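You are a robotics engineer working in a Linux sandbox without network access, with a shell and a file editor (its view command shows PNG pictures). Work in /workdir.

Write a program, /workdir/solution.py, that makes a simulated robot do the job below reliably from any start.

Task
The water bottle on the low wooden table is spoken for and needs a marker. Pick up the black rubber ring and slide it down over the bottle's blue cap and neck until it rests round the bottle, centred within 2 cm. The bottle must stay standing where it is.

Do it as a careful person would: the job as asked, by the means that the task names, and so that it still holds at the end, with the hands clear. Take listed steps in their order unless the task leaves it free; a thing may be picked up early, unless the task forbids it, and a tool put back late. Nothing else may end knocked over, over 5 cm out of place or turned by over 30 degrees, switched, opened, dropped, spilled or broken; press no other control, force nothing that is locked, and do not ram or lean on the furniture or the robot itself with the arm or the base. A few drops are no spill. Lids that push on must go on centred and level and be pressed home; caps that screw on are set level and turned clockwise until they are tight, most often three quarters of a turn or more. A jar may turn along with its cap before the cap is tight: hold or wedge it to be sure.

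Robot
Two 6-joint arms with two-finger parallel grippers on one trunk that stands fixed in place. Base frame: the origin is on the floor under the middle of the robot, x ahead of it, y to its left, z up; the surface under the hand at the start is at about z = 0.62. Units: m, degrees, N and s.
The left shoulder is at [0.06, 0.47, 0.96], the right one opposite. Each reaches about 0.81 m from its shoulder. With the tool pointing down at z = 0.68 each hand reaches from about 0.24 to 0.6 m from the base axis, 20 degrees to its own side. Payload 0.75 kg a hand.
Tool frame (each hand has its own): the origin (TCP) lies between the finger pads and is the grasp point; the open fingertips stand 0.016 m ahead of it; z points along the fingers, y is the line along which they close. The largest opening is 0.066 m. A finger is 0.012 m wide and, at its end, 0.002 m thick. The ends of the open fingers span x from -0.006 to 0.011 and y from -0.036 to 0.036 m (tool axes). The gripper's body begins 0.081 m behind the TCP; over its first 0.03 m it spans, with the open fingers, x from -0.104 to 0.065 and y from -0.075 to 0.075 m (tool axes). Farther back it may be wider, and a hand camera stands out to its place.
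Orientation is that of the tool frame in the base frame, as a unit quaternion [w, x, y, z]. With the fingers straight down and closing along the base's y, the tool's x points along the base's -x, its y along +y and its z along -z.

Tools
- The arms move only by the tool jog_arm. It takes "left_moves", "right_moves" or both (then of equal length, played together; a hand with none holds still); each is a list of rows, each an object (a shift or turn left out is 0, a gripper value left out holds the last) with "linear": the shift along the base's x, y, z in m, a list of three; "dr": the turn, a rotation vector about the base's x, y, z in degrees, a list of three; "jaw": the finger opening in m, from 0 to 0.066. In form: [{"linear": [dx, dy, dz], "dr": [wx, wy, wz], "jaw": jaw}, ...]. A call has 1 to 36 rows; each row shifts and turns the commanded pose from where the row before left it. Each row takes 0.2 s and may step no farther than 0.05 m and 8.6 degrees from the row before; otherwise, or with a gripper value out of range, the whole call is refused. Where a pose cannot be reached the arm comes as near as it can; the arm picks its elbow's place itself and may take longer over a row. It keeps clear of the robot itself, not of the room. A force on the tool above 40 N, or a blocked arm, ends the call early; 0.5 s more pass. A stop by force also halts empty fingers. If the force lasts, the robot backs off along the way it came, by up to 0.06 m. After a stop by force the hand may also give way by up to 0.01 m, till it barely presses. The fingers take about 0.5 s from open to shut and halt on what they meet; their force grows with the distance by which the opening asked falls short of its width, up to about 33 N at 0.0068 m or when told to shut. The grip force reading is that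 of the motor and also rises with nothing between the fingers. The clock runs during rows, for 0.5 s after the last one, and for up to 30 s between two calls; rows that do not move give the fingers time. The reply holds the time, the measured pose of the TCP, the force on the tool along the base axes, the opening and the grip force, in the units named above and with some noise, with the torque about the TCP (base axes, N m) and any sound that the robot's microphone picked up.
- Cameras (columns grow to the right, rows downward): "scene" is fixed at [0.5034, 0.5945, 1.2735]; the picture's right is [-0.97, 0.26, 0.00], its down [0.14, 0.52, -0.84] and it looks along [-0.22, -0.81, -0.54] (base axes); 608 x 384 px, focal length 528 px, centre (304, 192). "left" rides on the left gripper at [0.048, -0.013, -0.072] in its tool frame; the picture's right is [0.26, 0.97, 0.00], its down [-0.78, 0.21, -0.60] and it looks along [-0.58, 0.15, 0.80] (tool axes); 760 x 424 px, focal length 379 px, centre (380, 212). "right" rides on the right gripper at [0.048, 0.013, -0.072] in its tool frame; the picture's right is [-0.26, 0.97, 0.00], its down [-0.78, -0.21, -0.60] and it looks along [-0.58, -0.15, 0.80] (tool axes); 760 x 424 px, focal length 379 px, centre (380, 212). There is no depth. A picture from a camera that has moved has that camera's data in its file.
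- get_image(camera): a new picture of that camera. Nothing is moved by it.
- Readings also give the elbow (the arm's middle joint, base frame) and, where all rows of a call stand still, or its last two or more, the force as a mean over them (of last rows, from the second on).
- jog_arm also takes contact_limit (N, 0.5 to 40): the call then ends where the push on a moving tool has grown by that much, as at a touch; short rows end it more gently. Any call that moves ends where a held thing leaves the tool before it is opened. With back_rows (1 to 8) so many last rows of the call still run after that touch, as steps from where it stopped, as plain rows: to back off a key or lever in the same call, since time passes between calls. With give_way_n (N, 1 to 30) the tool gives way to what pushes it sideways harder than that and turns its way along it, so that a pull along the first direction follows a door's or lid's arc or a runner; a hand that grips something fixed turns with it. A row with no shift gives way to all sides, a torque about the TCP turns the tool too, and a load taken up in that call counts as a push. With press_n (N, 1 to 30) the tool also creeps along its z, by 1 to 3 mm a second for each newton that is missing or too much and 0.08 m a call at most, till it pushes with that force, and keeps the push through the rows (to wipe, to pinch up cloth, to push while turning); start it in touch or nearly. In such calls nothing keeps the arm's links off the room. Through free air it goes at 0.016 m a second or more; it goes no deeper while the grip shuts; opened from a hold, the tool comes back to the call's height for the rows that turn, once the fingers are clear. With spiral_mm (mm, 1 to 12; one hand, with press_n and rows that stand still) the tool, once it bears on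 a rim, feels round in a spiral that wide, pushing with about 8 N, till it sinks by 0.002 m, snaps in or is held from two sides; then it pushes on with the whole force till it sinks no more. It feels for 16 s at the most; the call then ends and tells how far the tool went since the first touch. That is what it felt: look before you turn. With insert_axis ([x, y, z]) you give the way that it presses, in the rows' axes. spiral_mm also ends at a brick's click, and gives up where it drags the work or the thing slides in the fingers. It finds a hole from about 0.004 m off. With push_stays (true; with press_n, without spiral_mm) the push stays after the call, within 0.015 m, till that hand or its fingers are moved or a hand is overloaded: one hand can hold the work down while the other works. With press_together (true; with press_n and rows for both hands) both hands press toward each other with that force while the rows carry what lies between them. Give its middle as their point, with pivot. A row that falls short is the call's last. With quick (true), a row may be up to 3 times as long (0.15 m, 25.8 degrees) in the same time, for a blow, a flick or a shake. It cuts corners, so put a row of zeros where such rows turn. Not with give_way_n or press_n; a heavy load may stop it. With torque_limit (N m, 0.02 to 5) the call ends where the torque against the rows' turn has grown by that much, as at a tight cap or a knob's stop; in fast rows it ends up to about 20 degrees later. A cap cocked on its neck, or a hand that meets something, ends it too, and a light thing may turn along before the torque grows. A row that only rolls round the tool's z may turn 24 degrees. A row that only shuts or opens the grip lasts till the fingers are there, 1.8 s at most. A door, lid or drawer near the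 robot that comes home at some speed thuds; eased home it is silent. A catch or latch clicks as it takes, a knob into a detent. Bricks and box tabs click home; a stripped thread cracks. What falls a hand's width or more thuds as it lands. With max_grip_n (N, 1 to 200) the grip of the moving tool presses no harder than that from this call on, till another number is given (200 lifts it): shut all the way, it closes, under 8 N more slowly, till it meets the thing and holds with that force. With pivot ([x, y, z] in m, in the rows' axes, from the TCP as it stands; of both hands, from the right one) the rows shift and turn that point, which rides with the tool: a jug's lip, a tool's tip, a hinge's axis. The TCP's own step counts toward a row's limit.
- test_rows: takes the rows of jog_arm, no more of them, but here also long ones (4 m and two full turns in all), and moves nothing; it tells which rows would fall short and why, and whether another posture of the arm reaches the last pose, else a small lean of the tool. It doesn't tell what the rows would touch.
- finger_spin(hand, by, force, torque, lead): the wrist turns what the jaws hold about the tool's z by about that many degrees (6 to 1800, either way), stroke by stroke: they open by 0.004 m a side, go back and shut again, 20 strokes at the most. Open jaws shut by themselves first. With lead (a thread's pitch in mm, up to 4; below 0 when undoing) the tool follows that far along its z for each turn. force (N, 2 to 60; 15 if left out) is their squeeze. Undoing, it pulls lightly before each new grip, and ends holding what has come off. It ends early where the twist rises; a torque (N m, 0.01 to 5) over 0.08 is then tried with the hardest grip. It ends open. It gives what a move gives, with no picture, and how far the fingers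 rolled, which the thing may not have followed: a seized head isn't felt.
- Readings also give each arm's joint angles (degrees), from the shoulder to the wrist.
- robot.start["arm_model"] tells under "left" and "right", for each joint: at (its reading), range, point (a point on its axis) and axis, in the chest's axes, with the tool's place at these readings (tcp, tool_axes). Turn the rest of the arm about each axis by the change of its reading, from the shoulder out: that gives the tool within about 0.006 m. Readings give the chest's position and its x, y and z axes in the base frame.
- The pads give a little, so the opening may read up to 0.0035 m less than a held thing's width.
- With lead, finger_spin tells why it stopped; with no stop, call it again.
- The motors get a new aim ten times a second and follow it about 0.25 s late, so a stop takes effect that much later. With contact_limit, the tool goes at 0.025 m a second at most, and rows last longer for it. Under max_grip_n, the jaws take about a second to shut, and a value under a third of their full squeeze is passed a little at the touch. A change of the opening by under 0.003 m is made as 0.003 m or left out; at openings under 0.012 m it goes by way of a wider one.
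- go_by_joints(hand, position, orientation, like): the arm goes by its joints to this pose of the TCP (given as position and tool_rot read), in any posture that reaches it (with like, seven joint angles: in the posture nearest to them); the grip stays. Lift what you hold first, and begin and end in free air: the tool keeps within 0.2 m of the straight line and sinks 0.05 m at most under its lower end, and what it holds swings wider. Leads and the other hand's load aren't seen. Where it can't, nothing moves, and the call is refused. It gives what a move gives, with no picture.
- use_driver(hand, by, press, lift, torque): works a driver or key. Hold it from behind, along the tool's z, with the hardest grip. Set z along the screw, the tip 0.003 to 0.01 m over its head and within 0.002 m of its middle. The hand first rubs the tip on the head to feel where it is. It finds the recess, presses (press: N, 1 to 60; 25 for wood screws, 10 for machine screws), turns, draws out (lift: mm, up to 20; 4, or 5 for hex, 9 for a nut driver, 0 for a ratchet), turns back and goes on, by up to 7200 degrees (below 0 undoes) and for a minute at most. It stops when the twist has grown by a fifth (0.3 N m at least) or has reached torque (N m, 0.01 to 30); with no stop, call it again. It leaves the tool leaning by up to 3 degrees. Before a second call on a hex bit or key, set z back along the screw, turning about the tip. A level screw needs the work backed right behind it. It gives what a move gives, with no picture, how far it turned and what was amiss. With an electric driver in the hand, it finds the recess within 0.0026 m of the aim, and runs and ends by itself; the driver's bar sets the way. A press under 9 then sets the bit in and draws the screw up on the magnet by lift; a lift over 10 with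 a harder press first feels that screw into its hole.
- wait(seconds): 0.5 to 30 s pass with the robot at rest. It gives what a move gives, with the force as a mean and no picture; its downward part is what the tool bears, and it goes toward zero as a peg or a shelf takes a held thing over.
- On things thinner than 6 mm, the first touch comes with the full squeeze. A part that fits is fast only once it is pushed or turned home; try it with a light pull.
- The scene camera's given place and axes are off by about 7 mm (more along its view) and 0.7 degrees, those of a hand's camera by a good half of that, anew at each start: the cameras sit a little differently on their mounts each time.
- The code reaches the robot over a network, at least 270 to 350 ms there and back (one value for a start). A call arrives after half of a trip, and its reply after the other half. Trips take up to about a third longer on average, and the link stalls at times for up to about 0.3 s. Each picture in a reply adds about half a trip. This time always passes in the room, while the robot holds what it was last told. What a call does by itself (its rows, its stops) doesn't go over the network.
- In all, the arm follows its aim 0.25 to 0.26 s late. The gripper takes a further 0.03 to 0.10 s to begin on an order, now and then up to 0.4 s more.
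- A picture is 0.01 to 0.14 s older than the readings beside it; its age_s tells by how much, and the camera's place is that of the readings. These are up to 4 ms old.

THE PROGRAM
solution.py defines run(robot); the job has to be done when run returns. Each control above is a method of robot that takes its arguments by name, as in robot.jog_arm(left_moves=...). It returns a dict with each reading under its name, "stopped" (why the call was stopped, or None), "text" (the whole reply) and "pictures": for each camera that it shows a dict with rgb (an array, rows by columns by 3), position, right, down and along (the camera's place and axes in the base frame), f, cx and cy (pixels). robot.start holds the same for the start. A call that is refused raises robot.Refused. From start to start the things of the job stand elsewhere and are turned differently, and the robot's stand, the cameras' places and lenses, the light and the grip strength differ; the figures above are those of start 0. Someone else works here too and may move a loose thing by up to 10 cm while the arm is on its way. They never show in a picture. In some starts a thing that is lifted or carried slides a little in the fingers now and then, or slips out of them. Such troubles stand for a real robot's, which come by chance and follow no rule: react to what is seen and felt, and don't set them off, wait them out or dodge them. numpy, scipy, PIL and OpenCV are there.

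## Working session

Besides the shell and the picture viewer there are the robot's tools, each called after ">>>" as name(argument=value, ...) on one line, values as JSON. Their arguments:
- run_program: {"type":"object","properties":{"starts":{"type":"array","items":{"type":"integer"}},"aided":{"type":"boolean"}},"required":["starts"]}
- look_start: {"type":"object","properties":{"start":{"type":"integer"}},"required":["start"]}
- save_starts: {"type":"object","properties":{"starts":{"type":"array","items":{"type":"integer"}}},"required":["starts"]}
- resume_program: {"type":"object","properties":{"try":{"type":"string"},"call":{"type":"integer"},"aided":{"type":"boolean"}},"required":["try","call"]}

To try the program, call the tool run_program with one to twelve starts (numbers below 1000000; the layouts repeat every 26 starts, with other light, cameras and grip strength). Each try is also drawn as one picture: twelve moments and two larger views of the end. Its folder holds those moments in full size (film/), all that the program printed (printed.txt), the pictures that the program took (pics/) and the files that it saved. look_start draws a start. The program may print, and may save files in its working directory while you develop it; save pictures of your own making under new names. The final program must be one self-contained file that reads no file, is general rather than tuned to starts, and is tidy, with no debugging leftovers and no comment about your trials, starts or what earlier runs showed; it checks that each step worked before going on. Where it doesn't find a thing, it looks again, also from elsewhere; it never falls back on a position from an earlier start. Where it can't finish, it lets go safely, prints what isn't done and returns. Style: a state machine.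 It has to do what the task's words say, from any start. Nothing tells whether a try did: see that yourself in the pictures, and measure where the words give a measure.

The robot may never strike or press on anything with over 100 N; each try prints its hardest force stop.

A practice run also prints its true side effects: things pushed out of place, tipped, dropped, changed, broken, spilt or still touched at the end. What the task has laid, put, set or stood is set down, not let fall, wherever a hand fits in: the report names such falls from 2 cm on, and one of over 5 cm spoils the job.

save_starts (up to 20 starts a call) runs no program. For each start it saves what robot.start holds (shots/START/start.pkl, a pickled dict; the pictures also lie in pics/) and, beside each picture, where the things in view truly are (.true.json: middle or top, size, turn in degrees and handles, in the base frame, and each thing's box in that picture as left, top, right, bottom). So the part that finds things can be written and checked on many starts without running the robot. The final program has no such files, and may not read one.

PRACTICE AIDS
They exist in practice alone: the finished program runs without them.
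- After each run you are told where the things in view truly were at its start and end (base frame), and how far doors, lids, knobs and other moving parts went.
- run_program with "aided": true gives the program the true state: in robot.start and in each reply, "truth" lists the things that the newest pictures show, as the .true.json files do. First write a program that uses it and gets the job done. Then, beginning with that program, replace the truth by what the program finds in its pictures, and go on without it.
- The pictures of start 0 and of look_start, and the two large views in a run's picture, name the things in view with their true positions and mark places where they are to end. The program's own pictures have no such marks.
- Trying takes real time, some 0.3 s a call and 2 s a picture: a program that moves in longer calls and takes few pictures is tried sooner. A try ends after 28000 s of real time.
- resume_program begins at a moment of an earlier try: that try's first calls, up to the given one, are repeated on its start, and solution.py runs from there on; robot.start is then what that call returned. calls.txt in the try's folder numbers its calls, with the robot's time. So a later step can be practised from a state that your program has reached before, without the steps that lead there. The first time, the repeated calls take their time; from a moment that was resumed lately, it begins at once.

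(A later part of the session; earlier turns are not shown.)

```bash
cd /workdir && wc -l src/*.py && cat dev/build.sh && cat src/a_base.py src/e_job.py
```

```text
   92 src/a_base.py
  321 src/b_see.py
  183 src/c_plan.py
  196 src/d_arm.py
  482 src/e_job.py
 1274 total
#!/bin/sh
cd /workdir
cat src/a_base.py src/b_see.py src/c_plan.py src/d_arm.py src/e_job.py > solution.py
[ -n "$1" ] && cat dev/dbg.py >> solution.py
[ "$1" = fault ] && cat dev/fault.py >> solution.py
python3 -c "import solution" && rm -rf __pycache__ log.txt
"""Put the black rubber ring on the water bottle, level and centred on its blue cap.

The job is a state machine (class Job). The scene camera tells roughly where the ring and the cap
are. All fine work is done from the hand camera, which sees fingertips, ring and cap in one picture,
so that the errors of the arm's readings drop out. The ring is taken by its wall, with one finger in
the hole, so that it stays round. Lengths are in m and angles in degrees.
"""
from collections import namedtuple
from functools import partial

import cv2
import numpy as np
from scipy import ndimage
from scipy.optimize import least_squares
from scipy.spatial.transform import Rotation

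UP = np.array([0.0, 0.0, 1.0])
LEVEL = np.array([1.0, 1.0, 0.0])
TABLE_Z = 0.62

RING_RADIUS = 0.0154  # of the wall's centre line
RING_HALF = 0.0025  # half the wall's width and height
RING_CHAMFER = 0.0012
RING_Z = TABLE_Z + RING_HALF

CAP_Z = TABLE_Z + 0.225  # height of the cap's upper rim
CAP_TOP_RADIUS, CAP_SKIRT_RADIUS, CAP_HEIGHT, CAP_SIDES = 0.0143, 0.0153, 0.0077, 10
CAP_CROWN = 0.0018  # of its middle over the rim
SEAT_HEIGHT = 0.0033  # of the ring's middle over the rim, when the ring comes to bear
RELEASE_GAP, RELEASE_PLAY = 0.0024, 0.001  # a touch while the ring is held would rock the bottle under it

JAW_WIDE = 0.066
JAW_OPEN = 0.050
JAW_ASTRIDE = 0.030  # with the ring's wall between the fingers, one of them is in the middle of the hole
JAW_RELEASE = 0.016
GRIP_FORCE = 6.0  # N; a harder grip squeezes the wall out
LEAST_OPENING, MOST_OPENING = 0.0025, 0.010  # of fingers that hold the wall
TIP = np.array([0.0025, 0.0, 0.016])  # middle of the fingertips' ends, tool axes
GRASP_ASIDE = 0.0149  # from there to the middle of a ring that is held by its wall
TIP_HALF_WIDTH = 0.005
TIP_CLEARANCE = 0.001  # over the table, as the fingers close
TOUCH_FORCE = 3.0  # N, beyond what friction shows in free air
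USUAL_FRICTION = 6.0  # N, as the arm creeps down at the cap's height

TRAVEL_Z = CAP_Z + 0.055  # fingertip height at which the hand passes over the bottle
HOVER = np.array([0.015, 0.0, -0.06])  # from a thing to the fingertips at the first close look, tool axes


def unit(v):
    return v / np.linalg.norm(v, axis=-1, keepdims=True)


def grid(*steps):
    return np.stack(np.meshgrid(*steps), -1).reshape(-1, len(steps))


def turn(axis, degrees):
    """Rotation matrices about 'x', 'y' or 'z', one for each angle."""
    vector = np.multiply.outer(np.radians(degrees), np.eye(3)["xyz".index(axis)])
    return Rotation.from_rotvec(vector.reshape(-1, 3)).as_matrix().reshape(*np.shape(degrees), 3, 3)


def attitude(yaw, tilt):
    """Tool axes with the fingers down, their ends level, and tilted toward the heading yaw."""
    return turn("z", yaw) @ turn("y", 180.0 - np.asarray(tilt))


def angle_between(a, b):
    return np.degrees(np.arccos(np.clip(a @ b, -1, 1)))


def align(a, b):
    """The smallest rotation that takes direction a to direction b."""
    return Rotation.align_vectors(b, a)[0].as_matrix()


def rotation_vector(start, end):
    """The turn from one set of axes to another."""
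    return Rotation.from_matrix(end @ start.T).as_rotvec(degrees=True)


def across(v, normal):
    """The part of v at right angles to the normal."""
    return v - normal * (v @ normal)


def frame(normal, y):
    """Axes whose z is the normal and whose y is as near to y as can be."""
    y = unit(across(y, normal))
    return np.column_stack([np.cross(y, normal), y, normal])




# ------------------------------------------------------------------ the job

class Job:
    """Each state is a method that returns the next state. A Setback in any of them leads to recover."""

    MOST_SETBACKS = 12
    MOST_PICKS = 10
    MOST_CHECKS = 12  # over the cap, for each pick
    MOST_SKEW = 18  # of the ring in the grip
    EASY_COST = 13  # of a plan
    LOOKOUTS = [(0.27, 0.03, 10), (0.27, 0.19, -20), (0.31, 0.27, 0), (0.27, 0.43, -10)]  # x, outward y, tilt
    CAP_LOOKOUTS = [(0.028, 0.0), (0.05, 0.0), (0.028, 0.04), (0.028, -0.04), (0.0, 0.0)]  # ahead, sideways

    def __init__(self, robot):
        self.robot = robot
        self.arms = {side: Arm(robot, side) for side in ("left", "right")}
        self.arm = self.arms["left"]
        self.ring_in_scene = self.cap_in_scene = None  # as the scene camera last saw them
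        self.offset = np.zeros(3)  # from the scene camera's places to where the hand has to go
        self.ring = self.cap = None  # where the hand has to go for them
        self.free_spots = []
        self.lookouts = []  # those not yet tried
        self.plan = None
        self.low_at = None  # spot and approach, while the hand is down at the table
        self.lying = None  # the ring's middle on the table, as the hand camera sees it
        self.held = None  # the ring in the grip, in the camera's axes
        self.held_at = self.held_normal = None  # its middle and its axis, in the tool's axes
        self.seat = None  # where its middle comes to rest on the cap, while the hand is there
        self.cap_shape = None  # as last measured
        self.touch_gap = 0.0  # the ring's height over the seat at which this grip was felt to touch the cap
        self.setbacks = self.picks = self.checks = 0

    def run(self):
        state = self.get_ready
        while state is not None:
            try:
                state = state()
            except (Setback, self.robot.Refused) as setback:
                self.note(setback)
                state = self.recover
                if self.setbacks > self.MOST_SETBACKS + 5:
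                    print("Not done: the ring is not on the bottle, and the arm cannot get clear.")
                    return

    def note(self, setback):
        print(f"Setback: {setback}.")
        self.setbacks += 1

    # -- states

    def get_ready(self):
        """Bend an arm that stands stretched out."""
        for arm in self.arms.values():
            arm.bend()
        return self.survey

    def survey(self):
        """Find ring and cap with the scene camera, with the arms out of its way if need be."""
        view = self.scene()
        if find_ring(view) is None or find_cap(view) is None:
            for arm in self.arms.values():
                arm.park()
            view = self.scene()
        ring, cap = self.ring_in_scene, self.cap_in_scene = find_ring(view), find_cap(view)
        self.ring = None if ring is None else ring + self.offset
        self.cap = None if cap is None else cap + self.offset * LEVEL
        self.free_spots = [] if ring is None else [spot + self.offset for spot in find_free_spots(view, ring)]
        self.lookouts = [(arm, *lookout) for arm in self.arms.values() for lookout in self.LOOKOUTS]
        return self.choose

    def search(self):
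        """From the next lookout, look for what the scene camera does not show: ring, cap or free table."""
        self.arm, x, y, tilt = self.lookouts.pop(0)
        arm, place = self.arm, np.array([x, y * self.arm.linkage.outward, 1.05])
        self.park_others()
        arm.set_jaw(JAW_WIDE)
        arm.move(TIP, place, attitude(arm.linkage.bearing(place), tilt), step=0.04)
        view = arm.look()
        self.ring = find_ring(view) if self.ring is None else self.ring
        self.cap = find_cap(view) if self.cap is None else self.cap
        if self.ring is not None:
            self.free_spots += find_free_spots(view, self.ring)
        return self.choose

    def choose(self):
        """Choose the arm and its attitudes. While there is no easy way, look further."""
        if self.setbacks > self.MOST_SETBACKS or self.picks >= self.MOST_PICKS:
            return self.give_up
        found = self.ring is not None and self.cap is not None
        linkages = {side: arm.linkage for side, arm in self.arms.items()}
        self.plan = make_plan(linkages, self.ring, self.cap, self.free_spots) if found else None
        if self.lookouts and (self.plan is None or self.plan.cost > self.EASY_COST):
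            return self.search
        if self.plan is None:
            print("No arm can take the ring to the cap without touching the bottle." if found else
                  f"The {'ring' if self.ring is None else 'bottle'} is nowhere to be seen on the table.")
            return self.give_up
        self.arm = self.arms[self.plan.side]
        return self.approach

    def approach(self):
        """Bring the open hand over the ring, and measure fingertips and ring from there."""
        arm, pick = self.arm, self.plan.pick
        self.park_others()
        arm.set_jaw(JAW_OPEN)
        self.go_down(self.ring, pick)
        if arm.tips_quality < 0.8:
            raise Setback("the fingertips are not clear in any picture")
        if not self.measure_lying_ring(self.ring, 0.15):
            return self.look_again
        axes = attitude(pick.yaw, pick.tilt)
        surprise = self.lying - axes @ (arm.grasp_point(pick.tilt) - arm.linkage.grasp) - self.ring
        self.ring = self.ring + surprise
        if np.linalg.norm(surprise) < 0.035:
            if self.ring_in_scene is not None:
                self.correct_places(surprise)
            if arm.linkage.reaches(self.ring, axes) and (self.plan.spot is not None or self.plan_put()):
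                self.low_at = self.ring, pick
                return self.close_in
        self.note("the plan does not suit the place where the ring truly lies")
        self.go_up()
        return self.choose

    def look_again(self):
        """Look from higher up for a ring that is not under the hand."""
        arm, pick = self.arm, self.plan.pick
        self.note("the ring is not under the hand")
        arm.move(arm.linkage.grasp, (arm.place(arm.linkage.grasp) + pick.top) / 2, attitude(pick.yaw, pick.tilt))
        self.ring = find_ring(arm.look())
        self.go_up()
        return self.survey if self.ring is None else self.choose

    def close_in(self):
        """Step by step, bring the fingertips down astride the ring's wall. If they touch the table, aim higher."""
        arm, pick = self.arm, self.plan.pick
        arm.set_jaw(JAW_ASTRIDE)
        axes, point = attitude(pick.yaw, pick.tilt), arm.grasp_point(pick.tilt)
        way_up = axes @ HOVER / (axes @ HOVER)[2]
        last_steps, higher, free_push = 0, 0.0, arm.push
        for _ in range(24):
            miss = arm.place(point) - self.lying - higher * UP
            gap, aside = miss[2], np.linalg.norm((miss - max(miss[2], 0) * way_up)[:2])
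            next_gap = max(0.42 * gap - 0.001, 0.009 if aside > 0.004 + 0.2 * gap else 0.0)
            if gap > 0.005:
                free_push = max(free_push, arm.push)
            elif arm.push > free_push + TOUCH_FORCE:
                last_steps, higher, next_gap = 0, higher + gap + TIP_CLEARANCE, 0.006
            elif (gap < 0.0006 and aside < 0.0013) or (last_steps >= 3 and gap < 0.0012 and aside < 0.0022):
                return self.grip
            if last_steps >= 6 or higher > RING_HALF + TIP_CLEARANCE:
                break
            last_steps += next_gap == 0
            arm.step(point, self.lying + higher * UP + next_gap * way_up, axes)
            if not self.measure_lying_ring(self.lying, 0.012):
                raise Setback("the ring is not where it was")
        raise Setback("the fingers did not get astride the ring's wall")

    def grip(self):
        """Close the fingers on the ring's wall. If they drag on the table, take the arm's push off them."""
        arm = self.arm
        self.picks += 1
        self.checks = 0
        self.touch_gap = 0.0
        arm.set_jaw(0.0)
        if arm.opening > MOST_OPENING:
            arm.rest()
            arm.set_jaw(0.0)
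        view = arm.look()
        self.held = Fit(view.local(self.lying), view.axes.T @ UP)
        self.measure_held_ring(view)
        return self.lift

    def lift(self):
        """Raise the ring to travelling height, and see how it is held."""
        self.go_up()
        self.measure_held_ring(self.arm.look())
        if self.plan.spot is not None:
            return self.set_down
        skew = angle_between(attitude(0, self.plan.pick.tilt) @ self.held_normal, UP)
        badly_held = skew > self.MOST_SKEW or self.checks >= self.MOST_CHECKS or self.touch_gap > 0.005
        return self.choose_spot if badly_held or self.setbacks > self.MOST_SETBACKS else self.carry

    def choose_spot(self):
        """Choose where to lay down a ring that cannot go on as planned."""
        self.watch_scene()
        spots, tilt = [self.ring] + self.free_spots, np.array([self.plan.pick.tilt])
        wanted = spots[0] if self.plan.spot is None else self.plan.spot
        puts = [table_approaches(self.arm.linkage, spot, self.cap, tilts=tilt)[0] for spot in spots]
        best = np.argmin([put.cost + 10 * np.linalg.norm(spot - wanted) for spot, put in zip(spots, puts)])
        self.plan = self.plan._replace(spot=spots[best], put=puts[best])
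        return self.set_down

    def set_down(self):
        """Lay the ring on the table, to take it anew from there. The fingers stay just clear of the table."""
        arm, put, spot = self.arm, self.plan.put, np.append(self.plan.spot[:2], self.ring[2])
        self.go_down(spot, put)
        for gap in (0.025, 0.010, 0.004, 0.003):
            if arm.place(TIP)[2] > spot[2] + gap + 0.001:
                arm.step(arm.linkage.grasp, spot + gap * UP, attitude(put.yaw, put.tilt))
        self.held = None
        arm.set_jaw(JAW_ASTRIDE)
        self.go_up()
        return self.survey

    def carry(self):
        """Take the ring over the bottle and find the cap in the hand's picture."""
        arm = self.arm
        self.watch_scene()
        if not self.plan_put():
            return self.choose_spot
        axes = attitude(self.plan.put.yaw, self.plan.put.tilt)
        for ahead, sideways in self.CAP_LOOKOUTS:
            arm.move(self.held_at, self.sighting_place(self.cap, axes, TRAVEL_Z - CAP_Z, ahead, sideways), axes)
            view = arm.look()
            self.measure_held_ring(view)
            for place in (self.cap, find_cap(view)):
                if place is not None and self.measure_seat(view, place + (self.lying[2] - RING_Z) * UP, 0.04):
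                    surprise = (self.seat - self.cap) * LEVEL
                    self.cap = self.cap + surprise
                    if np.linalg.norm(surprise) > 0.035:
                        raise Setback("the bottle is not where it was")
                    return self.orient if self.plan_put() else self.choose_spot
        raise Setback("the cap is not in the hand's picture")

    def orient(self):
        """See the cap from two sides. That tells how far the hand's heading is off its reading."""
        sightings = []
        for sideways in (-0.02, 0.02):
            self.sight_cap(0.032, 0.025, sideways, 0.02)
            sightings.append(np.array([self.arm.tcp, self.seat]))
        self.arm.learn_heading(*sightings[1] - sightings[0])
        return self.lower

    def lower(self):
        """Step by step, bring the ring close over the cap, keeping the cap in sight."""
        self.sight_cap(0.023, 0.021, 0.0, 0.02)
        self.sight_cap(0.014, 0.016, 0.0, 0.006)
        return self.centre

    def centre(self):
        """Get the ring onto the line along which the shoulder alone lowers it, then down to just over the seat."""
        arm, goal, free_push = self.arm, self.release_point(), USUAL_FRICTION
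        for attempt in range(70):
            way_up, miss = arm.shoulder_line(self.held_at), arm.place(self.held_at) - goal
            gap, off_line, play = miss[2], np.linalg.norm(miss - miss[2] * way_up), 0.0003 + 0.000006 * attempt
            if gap > 0.005:
                free_push = max(free_push, arm.push)
            elif arm.push > free_push + TOUCH_FORCE:
                self.touch_gap = max(self.touch_gap, goal[2] + gap - self.seat[2])
                raise Setback("the hand has touched the cap")
            if not arm.holds_wall or (abs(gap) < RELEASE_PLAY and np.linalg.norm(miss[:2]) < play):
                return self.check
            if gap < -RELEASE_PLAY:
                arm.rise(self.held_at, goal[2] + RELEASE_PLAY)
            elif gap < RELEASE_PLAY:
                arm.nudge(self.held_at, goal + gap * UP, slack=0.0025)
            elif off_line < play:
                arm.nudge(self.held_at, goal, gain=0)
            else:
                next_gap = np.clip(gap if off_line > 0.003 else 0.55 * gap, 0.004, 0.012)
                arm.nudge(self.held_at, goal + next_gap * way_up, slack=0.0025)
        raise Setback("the ring did not get over the middle of the cap")

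    def check(self):
        """With the arm at rest, see in one picture that the ring is level and over the middle of the cap."""
        arm = self.arm
        self.checks += 1
        arm.rest()
        view = arm.look()
        if not self.measure_held_ring(view):
            raise Setback("the ring is not clear in the picture")
        self.check_seat(view)
        miss = arm.place(self.held_at) - self.release_point()
        skew, leniency = angle_between(arm.axes @ self.held_normal, UP), 1 + self.checks / 8
        centred = max(np.linalg.norm(miss[:2]) / 0.00035, miss[2] / RELEASE_PLAY, skew / 2.5) < leniency
        if centred and miss[2] > -1.1 * RELEASE_PLAY:
            return self.release
        if self.checks >= self.MOST_CHECKS:
            raise Setback("the ring does not come to rest level over the cap")
        if skew / 2.5 < leniency and self.checks % 4:
            return self.centre
        arm.rise(self.held_at, self.seat[2] + 0.008)
        return self.lower

    def release(self):
        """Open the fingers until both are clear of the wall."""
        self.held = None
        self.arm.set_jaw(JAW_RELEASE)
        return self.verify

    def verify(self):
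        """Lift the fingers out, and see that the ring stays on the cap."""
        arm, seat = self.arm, self.seat
        self.seat = None
        arm.rise(self.held_at, seat[2] + 0.015)
        arm.set_jaw(JAW_WIDE)
        view = arm.look()
        ring = locate_seated_ring(view, seat, arm.hidden(view))
        if ring is None:
            raise Setback("the ring is not on the cap")
        miss, skew = view.base(ring.centre) - seat, angle_between(view.axes @ ring.normal, UP)
        print("The ring rests on the cap," if skew < 40 else "Not done: the ring hangs on the cap's rim,",
              f"{1000 * np.linalg.norm(miss[:2]):.0f} mm off the bottle's axis and {skew:.0f} degrees off level.")
        print("The ring has not gone down the neck: its hole is narrower than the cap.")
        return self.withdraw

    def withdraw(self):
        """Take the hand away, and see that the ring has not come down meanwhile."""
        self.go_up()
        self.arm.park()
        if find_ring(self.scene()) is not None:
            raise Setback("the ring lies on the table again")

    def recover(self):
        """Go on with the ring if the hand still has it; else get clear and look for it anew."""
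        if self.held is not None:
            self.measure_held_ring(self.arm.look())
            if self.plan.spot is None:
                return self.lift
            self.go_up()
            return self.choose_spot
        if self.seat is not None:
            return self.release if self.arm.jaw > 0 else self.verify
        if self.low_at is not None and self.arm.place(TIP)[2] < self.low_at[0][2] + 0.015:
            self.arm.set_jaw(JAW_ASTRIDE)
        self.go_up()
        return self.survey

    def give_up(self):
        print("Not done: the ring is not on the bottle.")
        self.arm.park()

    # -- planning and moving

    def correct_places(self, error):
        """The error of the ring's place in the scene camera is that of all places from that camera."""
        self.offset = self.offset + error
        if self.cap_in_scene is not None:
            self.cap = self.cap + error * LEVEL
        self.free_spots = [spot + error for spot in self.free_spots]
        if self.plan.spot is not None:
            self.plan = self.plan._replace(spot=self.plan.spot + error)

    def plan_put(self):
        """Choose the heading for the cap, if the arm reaches it with the ring level."""
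        put = cap_approaches(self.arm.linkage, self.cap, np.array([self.plan.pick.tilt]))[0]
        self.plan = self.plan._replace(put=put)
        return put.cost < IMPOSSIBLE

    def release_point(self):
        """Where the ring's middle is let go: so high over the seat that neither ring nor fingertip touches."""
        protrusion = self.arm.place(self.held_at)[2] - self.arm.tips_height
        return self.seat + (RELEASE_GAP + max(protrusion + CAP_CROWN - SEAT_HEIGHT, self.touch_gap)) * UP

    def sighting_place(self, rim, axes, height, ahead, sideways):
        """A place for the held ring at a height over the cap's rim, off the camera's line of sight to the cap."""
        to_camera = axes @ (self.arm.camera - self.held_at)
        return rim + frame(UP, axes[:, 1]) @ [ahead, sideways, 0] + to_camera * height / to_camera[2]

    def sight_cap(self, gap, ahead, sideways, within):
        """Hold the ring level at a sighting place, and measure the seat."""
        arm, rim = self.arm, self.seat - SEAT_HEIGHT * UP
        level = align(arm.axes @ self.held_normal, UP) @ arm.axes
        axes = level if arm.linkage.reaches(self.seat, level) else attitude(self.plan.put.yaw, self.plan.put.tilt)
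        place = self.sighting_place(rim, axes, gap + SEAT_HEIGHT, ahead, sideways)
        for _ in range(3):
            if np.linalg.norm(arm.place(self.held_at) - place) > 0.003:
                arm.move(self.held_at, place, axes, step=0.012)
        view = arm.look()
        self.measure_held_ring(view)
        if not self.measure_seat(view, rim, within):
            raise Setback("the cap is not where it was")

    def park_others(self):
        for arm in self.arms.values():
            if arm is not self.arm:
                arm.park()

    def go_down(self, spot, approach):
        """Go over a spot and down to the hovering place, with an eye on the scene and on the fingertips."""
        axes = attitude(approach.yaw, approach.tilt)
        hover = spot + axes @ HOVER
        for share in (0.0, 0.45, 1.0):
            self.arm.move(self.arm.linkage.grasp, approach.top + share * (hover - approach.top), axes)
            self.low_at = spot, approach
            if self.arm.tips_quality < 0.9 and self.held is None:
                self.arm.learn_tips(self.arm.look())
            if self.watch_scene():
                raise Setback("the ring or the bottle has moved")

    def go_up(self):
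        """Rise to travelling height, from the table by the way that keeps farthest from the bottle."""
        arm = self.arm
        if self.low_at is not None and arm.place(TIP)[2] < TRAVEL_Z - 0.02:
            spot, approach = self.low_at
            swing = np.array([approach.yaw - arm.linkage.bearing(spot)])
            self.watch_scene()
            top = table_approaches(arm.linkage, spot, self.cap, swing, np.array([approach.tilt]))[0].top
            axes = attitude(approach.yaw, approach.tilt)
            hover = spot + axes @ HOVER
            if arm.place(TIP)[2] < hover[2] - 0.015:
                arm.move(arm.linkage.grasp, hover, axes, step=0.015)
            arm.move(arm.linkage.grasp, top, axes)
        if arm.place(TIP)[2] < TRAVEL_Z - 0.012:
            arm.move(TIP, np.append(arm.place(TIP)[:2], TRAVEL_Z), arm.axes, step=0.015)
        self.low_at = self.seat = None

    # -- seeing

    def scene(self):
        return View(self.robot.get_image(camera="scene")["pictures"]["scene"])

    def watch_scene(self):
        """Whether the scene camera shows that ring or bottle has moved. The bottle's new place is noted."""
        def moved(now, before):
            return now is not None and before is not None and np.linalg.norm(now - before) > 0.015

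        view = self.scene()
        cap = find_cap(view)
        if moved(cap, self.cap_in_scene):
            self.cap_in_scene, self.cap = cap, cap + self.offset * LEVEL
            return True
        return self.held is None and moved(find_ring(view), self.ring_in_scene)

    def measure_lying_ring(self, expected, within):
        """Measure the ring's middle, if the hand's picture shows it. The ring also shows which way is up."""
        view = self.arm.look()
        for place in (expected, find_ring(view, least_score=0.4)):
            if place is not None:
                start = Fit(view.local(place), view.axes.T @ UP)
                ring = fit_ring(view, start, self.arm.hidden(view), (14, 8, 4, 2), RING_LYING)
                if ring.quality > 0.5 and np.linalg.norm(view.base(ring.centre) - expected) < within:
                    self.arm.learn_sag(view, ring.normal)
                    self.lying = view.base(ring.centre)
                    return True
        return False

    def measure_held_ring(self, view):
        """Follow the ring in the fingers, in which it may have slid or turned. Tells whether it shows clearly."""
        arm, before, hidden = self.arm, self.held, self.arm.hidden(view)
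        if not arm.holds_wall:
            self.held = None
            raise Setback("the ring is not in the fingers")
        fits = [fit_ring(view, before, hidden, (8, 4, 2), RING_HELD)]
        if fits[0].quality < 0.7:
            turns = Rotation.from_rotvec(np.outer([0, -20, 20, -45, 45], arm.axes[:, 1] @ view.axes), degrees=True)
            fits += [fit_ring(view, before._replace(normal=normal), hidden, (20, 12, 6, 3, 2), RING_LOOSE)
                     for normal in turns.apply(before.normal)]
        ring = max(fits, key=lambda fit: fit.quality + 0.1 * (fit is fits[0]))
        clear = ring.quality > 0.35 and np.linalg.norm(ring.centre - before.centre) < 0.012
        self.held = ring if clear else before
        self.held_at = arm.in_tool(view.base(self.held.centre))
        self.held_normal = arm.axes.T @ view.axes @ self.held.normal
        return clear

    def measure_seat(self, view, expected, within):
        """Measure the seat, if enough of the cap's rim shows. From afar, the cap also shows which way is up."""
        from_afar = within > 0.01
        stiffness = CAP_FAR if from_afar else CAP_NEAR
        cap = locate_cap(view, expected, within, self.arm.hidden(view, self.held), stiffness)
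        if cap.quality < 0.2 or np.abs(view.base(cap.centre) - expected).max() > 1.2 * within:
            return False
        if from_afar:
            self.arm.learn_sag(view, cap.normal)
        self.seat, self.cap_shape = view.base(cap.centre) + SEAT_HEIGHT * UP, cap.shape
        return True

    def check_seat(self, view):
        """See that the cap is under the ring, and refine the seat by what still shows of the cap's outline."""
        rim, hidden = self.seat - SEAT_HEIGHT * UP, self.arm.hidden(view, self.held)
        if not shows_cap(view, rim, hidden):
            raise Setback("the cap is not under the ring")
        start = Fit(view.local(rim), view.axes.T @ UP, self.cap_shape)
        cap = fit_cap(view, start, hidden, CAP_COVERED)
        if cap.quality > 0.1 and np.linalg.norm(cap.centre - start.centre) < 0.0012:
            self.seat = self.seat + (view.base(cap.centre) - rim) * LEVEL


def run(robot):
    Job(robot).run()
```

```bash
cd /workdir && cat src/c_plan.py src/d_arm.py
```

```text
# ------------------------------------------------------------------ kinematics and planning

class Linkage:
    """An arm's kinematics. Joints: pan, shoulder, elbow (0 is straight), roll, pitch, twist."""

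    FLANGE = np.array([[0.0, 0.0, 1.0], [0.0, 1.0, 0.0], [-1.0, 0.0, 0.0]])
    READINGS = [0, 1, 3, 4, 5, 6]
    LEAST_BEND = 18.0
    LEAST_MARGINS = np.array([3.0, 1.7, 8.0, 5.0, 3.0, 5.0])
    WANTED_MARGINS = np.array([12.0, 6.0, 30.0, 15.0, 12.0, 15.0])

    def __init__(self, start, side):
        model = start["arm_model"][side]
        points = np.array(model["point"])
        shoulder, elbow, wrist = points[1], points[3], points[5]
        self.shoulder = shoulder + start["chest position"]
        self.upper = np.linalg.norm(elbow - shoulder)
        self.fore = np.linalg.norm(wrist - elbow)
        self.hand = np.linalg.norm(model["tcp"] - wrist)
        self.outward = 1 if side == "left" else -1
        self.grasp = TIP - [0, self.outward * GRASP_ASIDE, 0]  # on the camera's side, where the fingers hide least
        self.signs = np.array([-1, 1, 1, -1, 1, -1]) if side == "left" else np.ones(6)
        self.sag = np.eye(3)  # from the hand as read to the true hand, for an arm that points ahead
        now = self.joints(model["tcp"] + np.array(start["chest position"]), np.transpose(model["tool_axes"]))
        crank = now[1] - model["at"][1]
        self.zero = np.array([0, crank, -crank, 0, 0, 0])
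        limits = np.array(model["range"])[self.READINGS] + self.zero[:, None]
        self.low = np.maximum(limits[:, 0] + 0.1, [-120, -60, self.LEAST_BEND, -120, 11, -170])
        self.high = np.minimum(limits[:, 1] - 0.1, [120, 120, 150, 120, 122, 170])

    def from_readings(self, angles):
        return np.array(angles)[self.READINGS] * self.signs + self.zero

    def bearing(self, point):
        """The heading from the shoulder to a point."""
        return np.degrees(np.arctan2(point[..., 1] - self.shoulder[1], point[..., 0] - self.shoulder[0]))

    def sag_at(self, tcp):
        """The rotation from the hand as read to the true hand."""
        bearing = self.bearing(tcp)
        return turn("z", bearing) @ self.sag @ turn("z", -bearing)

    def pose_as_read(self, q):
        forearm = turn("z", q[0]) @ turn("y", q[1] + q[2] - 90)
        axes = forearm @ turn("x", q[3]) @ turn("y", q[4]) @ turn("x", q[5]) @ self.FLANGE
        return self.elbow(q) + self.fore * forearm[:, 0] + self.hand * axes[:, 2], axes

    def pose(self, q):
        """Position and true axes of the tool."""
        tcp, axes = self.pose_as_read(q)
        return tcp, self.sag_at(tcp) @ axes

    def elbow(self, q):
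        pan, lean = np.radians(q[..., 0]), np.radians(q[..., 1])
        way = np.stack([np.cos(pan) * np.sin(lean), np.sin(pan) * np.sin(lean), np.cos(lean)], -1)
        return self.shoulder + self.upper * way

    def joints(self, tcp, axes):
        """Joint angles for one or many tool poses. Toward a pose that is out of reach, the arm points."""
        axes = np.swapaxes(self.sag_at(tcp), -1, -2) @ axes
        x, y, z = np.moveaxis(tcp - self.hand * axes[..., 2] - self.shoulder, -1, 0)
        cosine = (x * x + y * y + z * z - self.upper ** 2 - self.fore ** 2) / (2 * self.upper * self.fore)
        bend = np.arccos(np.clip(cosine, -1, np.cos(np.radians(self.LEAST_BEND))))
        lean = np.arctan2(np.hypot(x, y), z) - np.arctan2(
            self.fore * np.sin(bend), self.upper + self.fore * np.cos(bend))
        pan, lean, bend = np.degrees([np.arctan2(y, x), lean, bend])
        m = turn("y", 90 - lean - bend) @ turn("z", -pan) @ axes @ self.FLANGE.T
        wrist = np.degrees([np.arctan2(m[..., 1, 0], -m[..., 2, 0]), np.arccos(np.clip(m[..., 0, 0], -1, 1)),
                            np.arctan2(m[..., 0, 1], m[..., 0, 2])])
        return np.stack([pan, lean, bend, *wrist], -1)

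    def ease(self, q):
        """1 or more where all joints are well within their ranges, 0 where one of them only just is."""
        margins = np.minimum(q - self.low, self.high - q)
        return ((margins - self.LEAST_MARGINS) / (self.WANTED_MARGINS - self.LEAST_MARGINS)).min(-1)

    def reaches(self, ring, axes):
        """A little more lenient than the planner, so that a plan is not dropped for a trifle."""
        return self.ease(self.joints(ring - axes @ self.grasp, axes)) > -0.12


# Balls that cover the left hand (tool x, y, z, radius), the forearm (share of its length, radius)
# and the bottle (depth under the cap's rim, radius).
HAND_BALLS = np.array(
    [(0.055, -0.015, -0.080, 0.015), (-0.080, 0, -0.108, 0.034), (-0.045, 0, -0.120, 0.025),
     (0, 0, -0.085, 0.033), (0, 0, -0.120, 0.038), (0, 0, -0.160, 0.043), (0, 0, -0.200, 0.040)]
    + [(x, side * y, z, r) for side in (-1, 1) for x, y, z, r in
       [(0, 0.030, -0.005, 0.016), (0.014, 0.045, -0.045, 0.020), (-0.014, 0.045, -0.045, 0.020),
        (0, 0.032, -0.085, 0.030), (0.008, 0.062, -0.085, 0.022), (-0.008, 0.062, -0.085, 0.022)]])
FOREARM_BALLS = np.array([(0.12, 0.036), (0.25, 0.036), (0.38, 0.036), (0.52, 0.030), (0.68, 0.026)])
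BOTTLE_BALLS = np.array([(0.010, 0.018), (0.030, 0.018), (0.050, 0.021), (0.070, 0.026), (0.090, 0.030),
                         (0.115, 0.031), (0.140, 0.031), (0.165, 0.031), (0.190, 0.031), (0.215, 0.031)])
PLATE_FRONT, PLATE_Z = 0.18, (0.78, 0.84)  # the robot's mounting plate

TILTS = np.arange(-40.0, 41.0, 2.5)
SWINGS = np.arange(-150.0, 151.0, 15.0)  # headings of the tool, counted from the arm's bearing
STANDOFFS = np.array([0.0, 0.05, 0.10])  # how far from the bottle the way down begins
RELAY_COST = 4.5
IMPOSSIBLE = 1000.0

Approach = namedtuple("Approach", "cost yaw tilt top")
Plan = namedtuple("Plan", "cost side pick spot put")


def pose_margins(linkage, ring, axes, cap):
    """For many poses: the joints' ease and the arm's distances from the bottle and from the plate."""
    tcp = ring - axes @ linkage.grasp
    q = linkage.joints(tcp, axes)
    wrist = (tcp - linkage.hand * axes[..., 2])[..., None, :]
    hand = tcp[..., None, :] + (HAND_BALLS[:, :3] * [1, linkage.outward, 1]) @ np.swapaxes(axes, -1, -2)
    balls = np.concatenate([hand, wrist + FOREARM_BALLS[:, :1] * (linkage.elbow(q)[..., None, :] - wrist)], -2)
    radii = np.r_[HAND_BALLS[:, 3], FOREARM_BALLS[:, 1]]
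    x, y, z = np.moveaxis(balls, -1, 0)
    aside = (x - cap[0]) ** 2 + (y - cap[1]) ** 2
    bottle = np.min([np.sqrt(aside + (z - CAP_Z + depth) ** 2) - r for depth, r in BOTTLE_BALLS], 0)
    plate = np.hypot(np.maximum(x - PLATE_FRONT, 0), z - np.clip(z, *PLATE_Z))
    return linkage.ease(q), (bottle - radii).min(-1), (plate - radii).min(-1)


def shortfall(value, least, wanted):
    """A cost that is 0 from the wanted value on, 1 at the least value and forbidding below that."""
    return np.clip((wanted - value) / (wanted - least), 0, None) ** 2 + IMPOSSIBLE * (value < least)


def table_approaches(linkage, spot, cap, swings=SWINGS, tilts=TILTS):
    """For each tilt, the best way down to a spot on the table."""
    yaws = linkage.bearing(spot) + swings
    axes = attitude(*np.meshgrid(yaws, tilts))[:, :, None, None]
    hover = spot + axes @ HOVER
    top = hover + STANDOFFS[:, None, None] * unit((spot - cap) * LEVEL)
    top[..., 2] = TRAVEL_Z
    low = spot + np.array([[0.0], [0.5]]) * (hover - spot)
    high = hover + np.linspace(0, 1, 6)[:, None] * (top - hover)
    joint, bottle, plate = (np.minimum(a.min(-1), b.min(-1)) for a, b in zip(
        pose_margins(linkage, low, axes, cap), pose_margins(linkage, high, axes, cap)))
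    cost = (3 * shortfall(joint, 0.0, 1.0) + 14 * shortfall(bottle, 0.0, 0.05) + 3 * shortfall(plate, 0.02, 0.05)
            + (tilts[:, None, None] / 25) ** 2 + (tilts[:, None, None] / 32) ** 8
            + (swings[:, None] / 100) ** 2 + 4 * STANDOFFS)
    best = [np.unravel_index(c.argmin(), c.shape) for c in cost]
    return [Approach(cost[i, j, k], yaws[j], tilts[i], top[i, j, k, 0]) for i, (j, k) in enumerate(best)]


def cap_approaches(linkage, cap, tilts=TILTS):
    """For each tilt, the best heading with which to come down on the cap."""
    yaws = linkage.bearing(cap) + SWINGS
    axes = attitude(*np.meshgrid(yaws, tilts))[:, :, None]
    ends = cap + axes @ HOVER * np.array([[1.0], [0.0], [0.0]]) + axes[..., 0] * np.array([[0.0], [0.02], [-0.01]])
    ends[..., 2] = TRAVEL_Z, CAP_Z, CAP_Z
    joint, _, plate = (m.min(-1) for m in pose_margins(linkage, ends, axes, cap))
    cost = (5 * shortfall(joint, 0.0, 1.0) + 3 * shortfall(plate, 0.02, 0.05)
            + (np.maximum(tilts, 0)[:, None] / 12) ** 2 + (SWINGS / 100) ** 2)
    return [Approach(cost[i, j], yaws[j], tilts[i], ends[i, j, 0]) for i, j in enumerate(cost.argmin(1))]


def best_pair(picks, puts):
    """The ring stays level only if it is put down with the tilt that it was picked up with."""
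    return min(((a.cost + b.cost, a, b) for a, b in zip(picks, puts)), key=lambda option: option[0])


def make_plan(linkages, ring, cap, free_spots):
    """The easiest next move: to the cap, or first to a free spot from which the cap is easier. Or None.

    Its cost is counted from that of the easiest pick, which no plan can avoid.
    """
    picks = {side: table_approaches(linkage, ring, cap) for side, linkage in linkages.items()}
    puts = {side: cap_approaches(linkage, cap) for side, linkage in linkages.items()}
    plans = []
    for side in linkages:
        cost, pick, put = best_pair(picks[side], puts[side])
        plans.append(Plan(cost, side, pick, None, put))
    easiest_pick = min(pick.cost for side in linkages for pick in picks[side])
    if min(plan.cost for plan in plans) > easiest_pick + RELAY_COST:
        for spot in sorted(free_spots, key=lambda spot: np.linalg.norm(spot - ring))[::1 + len(free_spots) // 60]:
            ways = {side: table_approaches(linkage, spot, cap, SWINGS[8:13:2]) for side, linkage in linkages.items()}
            onward = min(best_pair(ways[side], puts[side])[0] for side in linkages)
            for side in linkages:
                cost, pick, put = best_pair(picks[side], ways[side])
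                cost += onward - min(put.cost / 2, 1) + RELAY_COST + np.linalg.norm(spot - ring)
                plans.append(Plan(cost, side, pick, spot, put))
    plan = min(plans, key=lambda plan: plan.cost)
    return plan._replace(cost=plan.cost - easiest_pick) if plan.cost < IMPOSSIBLE else None


# ------------------------------------------------------------------ moving an arm

class Setback(Exception):
    """A step did not work; the job goes back and tries again."""


class Arm:
    """An arm with its hand camera.

    Friction lets each joint stick anywhere within a band around its aim. So a joint that is to turn
    is aimed past the edge of that band, and one that is to rest is aimed at its middle.
    """

    BANDS = np.array([0.15, 1.05, 0.25, 0.15, 0.2, 0.05])  # half their widths
    LEAST_TURNS = np.array([0.025, 0.03, 0.06, 0.15, 0.15, 0.3])
    STILL = {"linear": [0.0, 0.0, 0.0]}

    def __init__(self, robot, side):
        self.robot, self.side = robot, side
        self.linkage = Linkage(robot.start, side)
        self.read(robot.start)
        self.aim, self.way = self.q, np.zeros(6)
        self.jaw = self.opening  # as last asked for
        view = View(robot.start["pictures"][side])
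        self.camera = self.in_tool(view.origin)
        self.tips, self.tips_quality = TIP, 0.0  # tool axes, as the hand camera sees them
        self.learn_tips(view)

    def read(self, reply):
        """Take the joint angles, refined by the finer reading of the position."""
        q = self.linkage.from_readings(reply[self.side + "_joint angles"])
        slopes = self.slopes(q, np.zeros(3))
        miss = reply[self.side + "_position"] - self.linkage.pose(q)[0]
        self.q = q + slopes.T @ np.linalg.solve(slopes @ slopes.T + 1e-6 * np.eye(3), miss)
        self.opening = reply[self.side + "_opening"]
        self.push = reply[self.side + "_ft_force"][2]  # upward on the tool, with the joints' friction

    def slopes(self, q, point):
        """How far a point of the tool moves for a degree of each joint."""
        places = [tcp + axes @ point for tcp, axes in map(self.linkage.pose, q + 0.01 * np.eye(7, 6))]
        return (np.array(places[:6]) - places[6]).T / 0.01

    @property
    def tcp(self):
        return self.linkage.pose(self.q)[0]

    @property
    def axes(self):
        return self.linkage.pose(self.q)[1]

    @property
    def tips_height(self):
        """Of the fingertips' lower corners."""
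        return self.place(self.tips)[2] - TIP_HALF_WIDTH * abs(self.axes[2, 0])

    @property
    def holds_wall(self):
        return self.jaw == 0 and LEAST_OPENING < self.opening < MOST_OPENING

    def place(self, point):
        """Where a point that is given in the tool's axes is."""
        return self.tcp + self.axes @ point

    def in_tool(self, place):
        return (place - self.tcp) @ self.axes

    def grasp_point(self, tilt):
        """Where the ring's middle belongs in the grip, in tool axes."""
        lower_corner = np.array([np.sign(tilt) * TIP_HALF_WIDTH, 0.0, 0.0])
        inward = lower_corner[0] * max(1 - abs(tilt) / 50, 0)
        from_corner = np.array([inward, 0.0, RING_HALF - TIP_CLEARANCE]) @ attitude(0, tilt)
        return self.linkage.grasp + self.tips - TIP + lower_corner + from_corner

    def look(self):
        view = View(self.robot.get_image(camera=self.side)["pictures"][self.side])
        view.turn_about(self.tcp, self.linkage.sag_at(self.tcp))
        return view

    def hidden(self, view, ring=None):
        return hidden_pixels(view, view.local(self.place(self.tips)), view.axes.T @ self.axes, self.opening, ring)

    def learn_tips(self, view):
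        """Measure the open fingertips, and keep the result if no picture has shown them more clearly."""
        tips = locate_fingertips(view, self.place(TIP), self.axes, self.opening)
        if tips.quality > self.tips_quality:
            self.tips, self.tips_quality = self.in_tool(view.base(tips.centre)), tips.quality

    def learn_sag(self, view, upright):
        """Correct the hand's attitude, and the view, by a direction in the picture that is truly upright."""
        if angle_between(view.axes @ upright, UP) < 10:
            change = align(view.axes @ upright, UP)
            self.correct_attitude(change)
            view.turn_about(self.tcp, change)

    def learn_heading(self, moved, drift):
        """Correct the hand's heading by how a thing at rest seemed to drift while the hand moved."""
        truly, seemingly = moved * LEVEL, (moved - drift) * LEVEL
        if np.linalg.norm(truly) > 0.02 and np.linalg.norm(drift * LEVEL) < 0.25 * np.linalg.norm(truly):
            self.correct_attitude(align(seemingly, truly))

    def correct_attitude(self, change):
        bearing = self.linkage.bearing(self.tcp)
        self.linkage.sag = turn("z", -bearing) @ change @ turn("z", bearing) @ self.linkage.sag

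    def jog(self, rows):
        for first in range(0, len(rows), 36):
            reply = self.robot.jog_arm(**{self.side + "_moves": rows[first:first + 36]}, max_grip_n=GRIP_FORCE)
            self.read(reply)
            if reply["stopped"]:
                self.aim, self.way = self.q, np.zeros(6)
                raise Setback(f"the {self.side} arm was stopped: {reply['stopped']}")

    def set_jaw(self, opening):
        self.jaw = opening
        self.jog([{"jaw": opening}] + [self.STILL] * 4)

    def follow(self, path, row_length):
        """Lead the joints along a list of angles, allowing for how far their load now holds them off."""
        load = self.aim - self.way * self.BANDS - self.q
        goal, rows, self.way = self.q, [], np.zeros(6)
        for q in np.clip(path, self.linkage.low, self.linkage.high):
            turns = np.abs(q - goal) > self.LEAST_TURNS
            self.way, goal = np.where(turns, np.sign(q - goal), self.way), np.where(turns, q, goal)
            aim = np.clip(goal + load + self.way * self.BANDS, self.linkage.low, self.linkage.high)
            (tcp, axes), (next_tcp, next_axes) = map(self.linkage.pose_as_read, (self.aim, aim))
            shift, twist = next_tcp - tcp, rotation_vector(axes, next_axes)
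            parts = 1 + int(max(np.linalg.norm(shift) / row_length, np.linalg.norm(twist) / 8))
            rows += [{"linear": (shift / parts).tolist(), "dr": (twist / parts).tolist()}] * parts
            self.aim = aim
        self.jog(rows + [self.STILL])
        if np.linalg.norm(self.linkage.pose(goal)[0] - self.linkage.pose(self.q)[0]) > 0.04:
            self.aim, self.way = self.q, np.zeros(6)
            raise Setback(f"the {self.side} arm fell short")

    def move(self, point, goal, axes, step=0.03):
        """Take a point of the tool to a goal in a straight line, while the tool turns to the given axes."""
        start, start_axes = self.place(point), self.axes
        end = self.linkage.joints(goal - axes @ point, axes)
        swing = (end[0] - end[5]) - (self.q[0] - self.q[5])
        rest = rotation_vector(turn("z", swing) @ start_axes, axes)
        count = 2 + int(1.5 * max(np.linalg.norm(goal - start) / step, (abs(swing) + np.linalg.norm(rest)) / 7))
        shares = 0.5 - 0.5 * np.cos(np.linspace(0, np.pi, count + 1)[1:, None])
        all_axes = (Rotation.from_rotvec(shares * rest, degrees=True).as_matrix()
                    @ turn("z", shares[:, 0] * swing) @ start_axes)
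        self.follow(self.linkage.joints(start + shares * (goal - start) - all_axes @ point, all_axes), 1.2 * step)

    def nudge(self, point, goal, gain=0.7, slack=0.0):
        """A short move with the wrist at rest. The shoulder sets the height; it won't turn back for a trifle.

        Nor does it turn if the point is too high by less than the slack.
        """
        slopes, miss = self.slopes(self.q, point)[:, :3], goal - self.place(point)
        turns = gain * np.linalg.solve(slopes, miss)
        rise = miss[2] - slopes[2, 2] * turns[2]
        turns[1] = 0 if -slack < rise < 0.003 else rise / slopes[2, 1]
        self.follow([self.q + np.r_[turns, 0, 0, 0]], 0.008)

    def step(self, point, goal, axes):
        """Move or nudge, as the distance asks."""
        if np.linalg.norm(goal - self.place(point)) > 0.011:
            self.move(point, goal, axes, step=0.015)
        else:
            self.nudge(point, goal)

    def rest(self):
        """Aim every joint at the middle of its band, so that none of them slips on."""
        self.follow([self.q], 0.008)

    def rise(self, point, height):
        """By the shoulder alone, raise a point of the tool above a height."""
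        for _ in range(7):
            place = self.place(point)
            if place[2] > height:
                return
            self.nudge(point, np.append(place[:2], height + 0.005), gain=0)
        raise Setback(f"the {self.side} hand does not rise")

    def shoulder_line(self, point):
        """The way that the shoulder alone raises a point of the tool, for each unit of height."""
        slope = self.slopes(self.q, point)[:, 1]
        return slope / slope[2]

    def bend(self):
        """A nearly straight arm reads its shoulder's friction as a large force, so bend it by the elbow alone."""
        room = (TRAVEL_Z - 0.01 - self.place(TIP)[2]) / self.slopes(self.q, TIP)[2, 2]
        angle = min(30 - self.q[2], room)
        if angle > 2:
            self.follow(self.q + np.outer([0.5, 0.75, 1.0], [0, 0, angle, 0, 0, 0]), 0.015)

    def park(self):
        """Stand high up at the arm's own side, out of the other arm's way and of the scene camera's view."""
        goal = np.array([0.33, 0.84 * self.linkage.outward, 0.97])
        if np.linalg.norm(self.place(TIP) - goal) > 0.03:
            self.move(TIP, goal, attitude(self.linkage.bearing(goal), 0), step=0.04)
```

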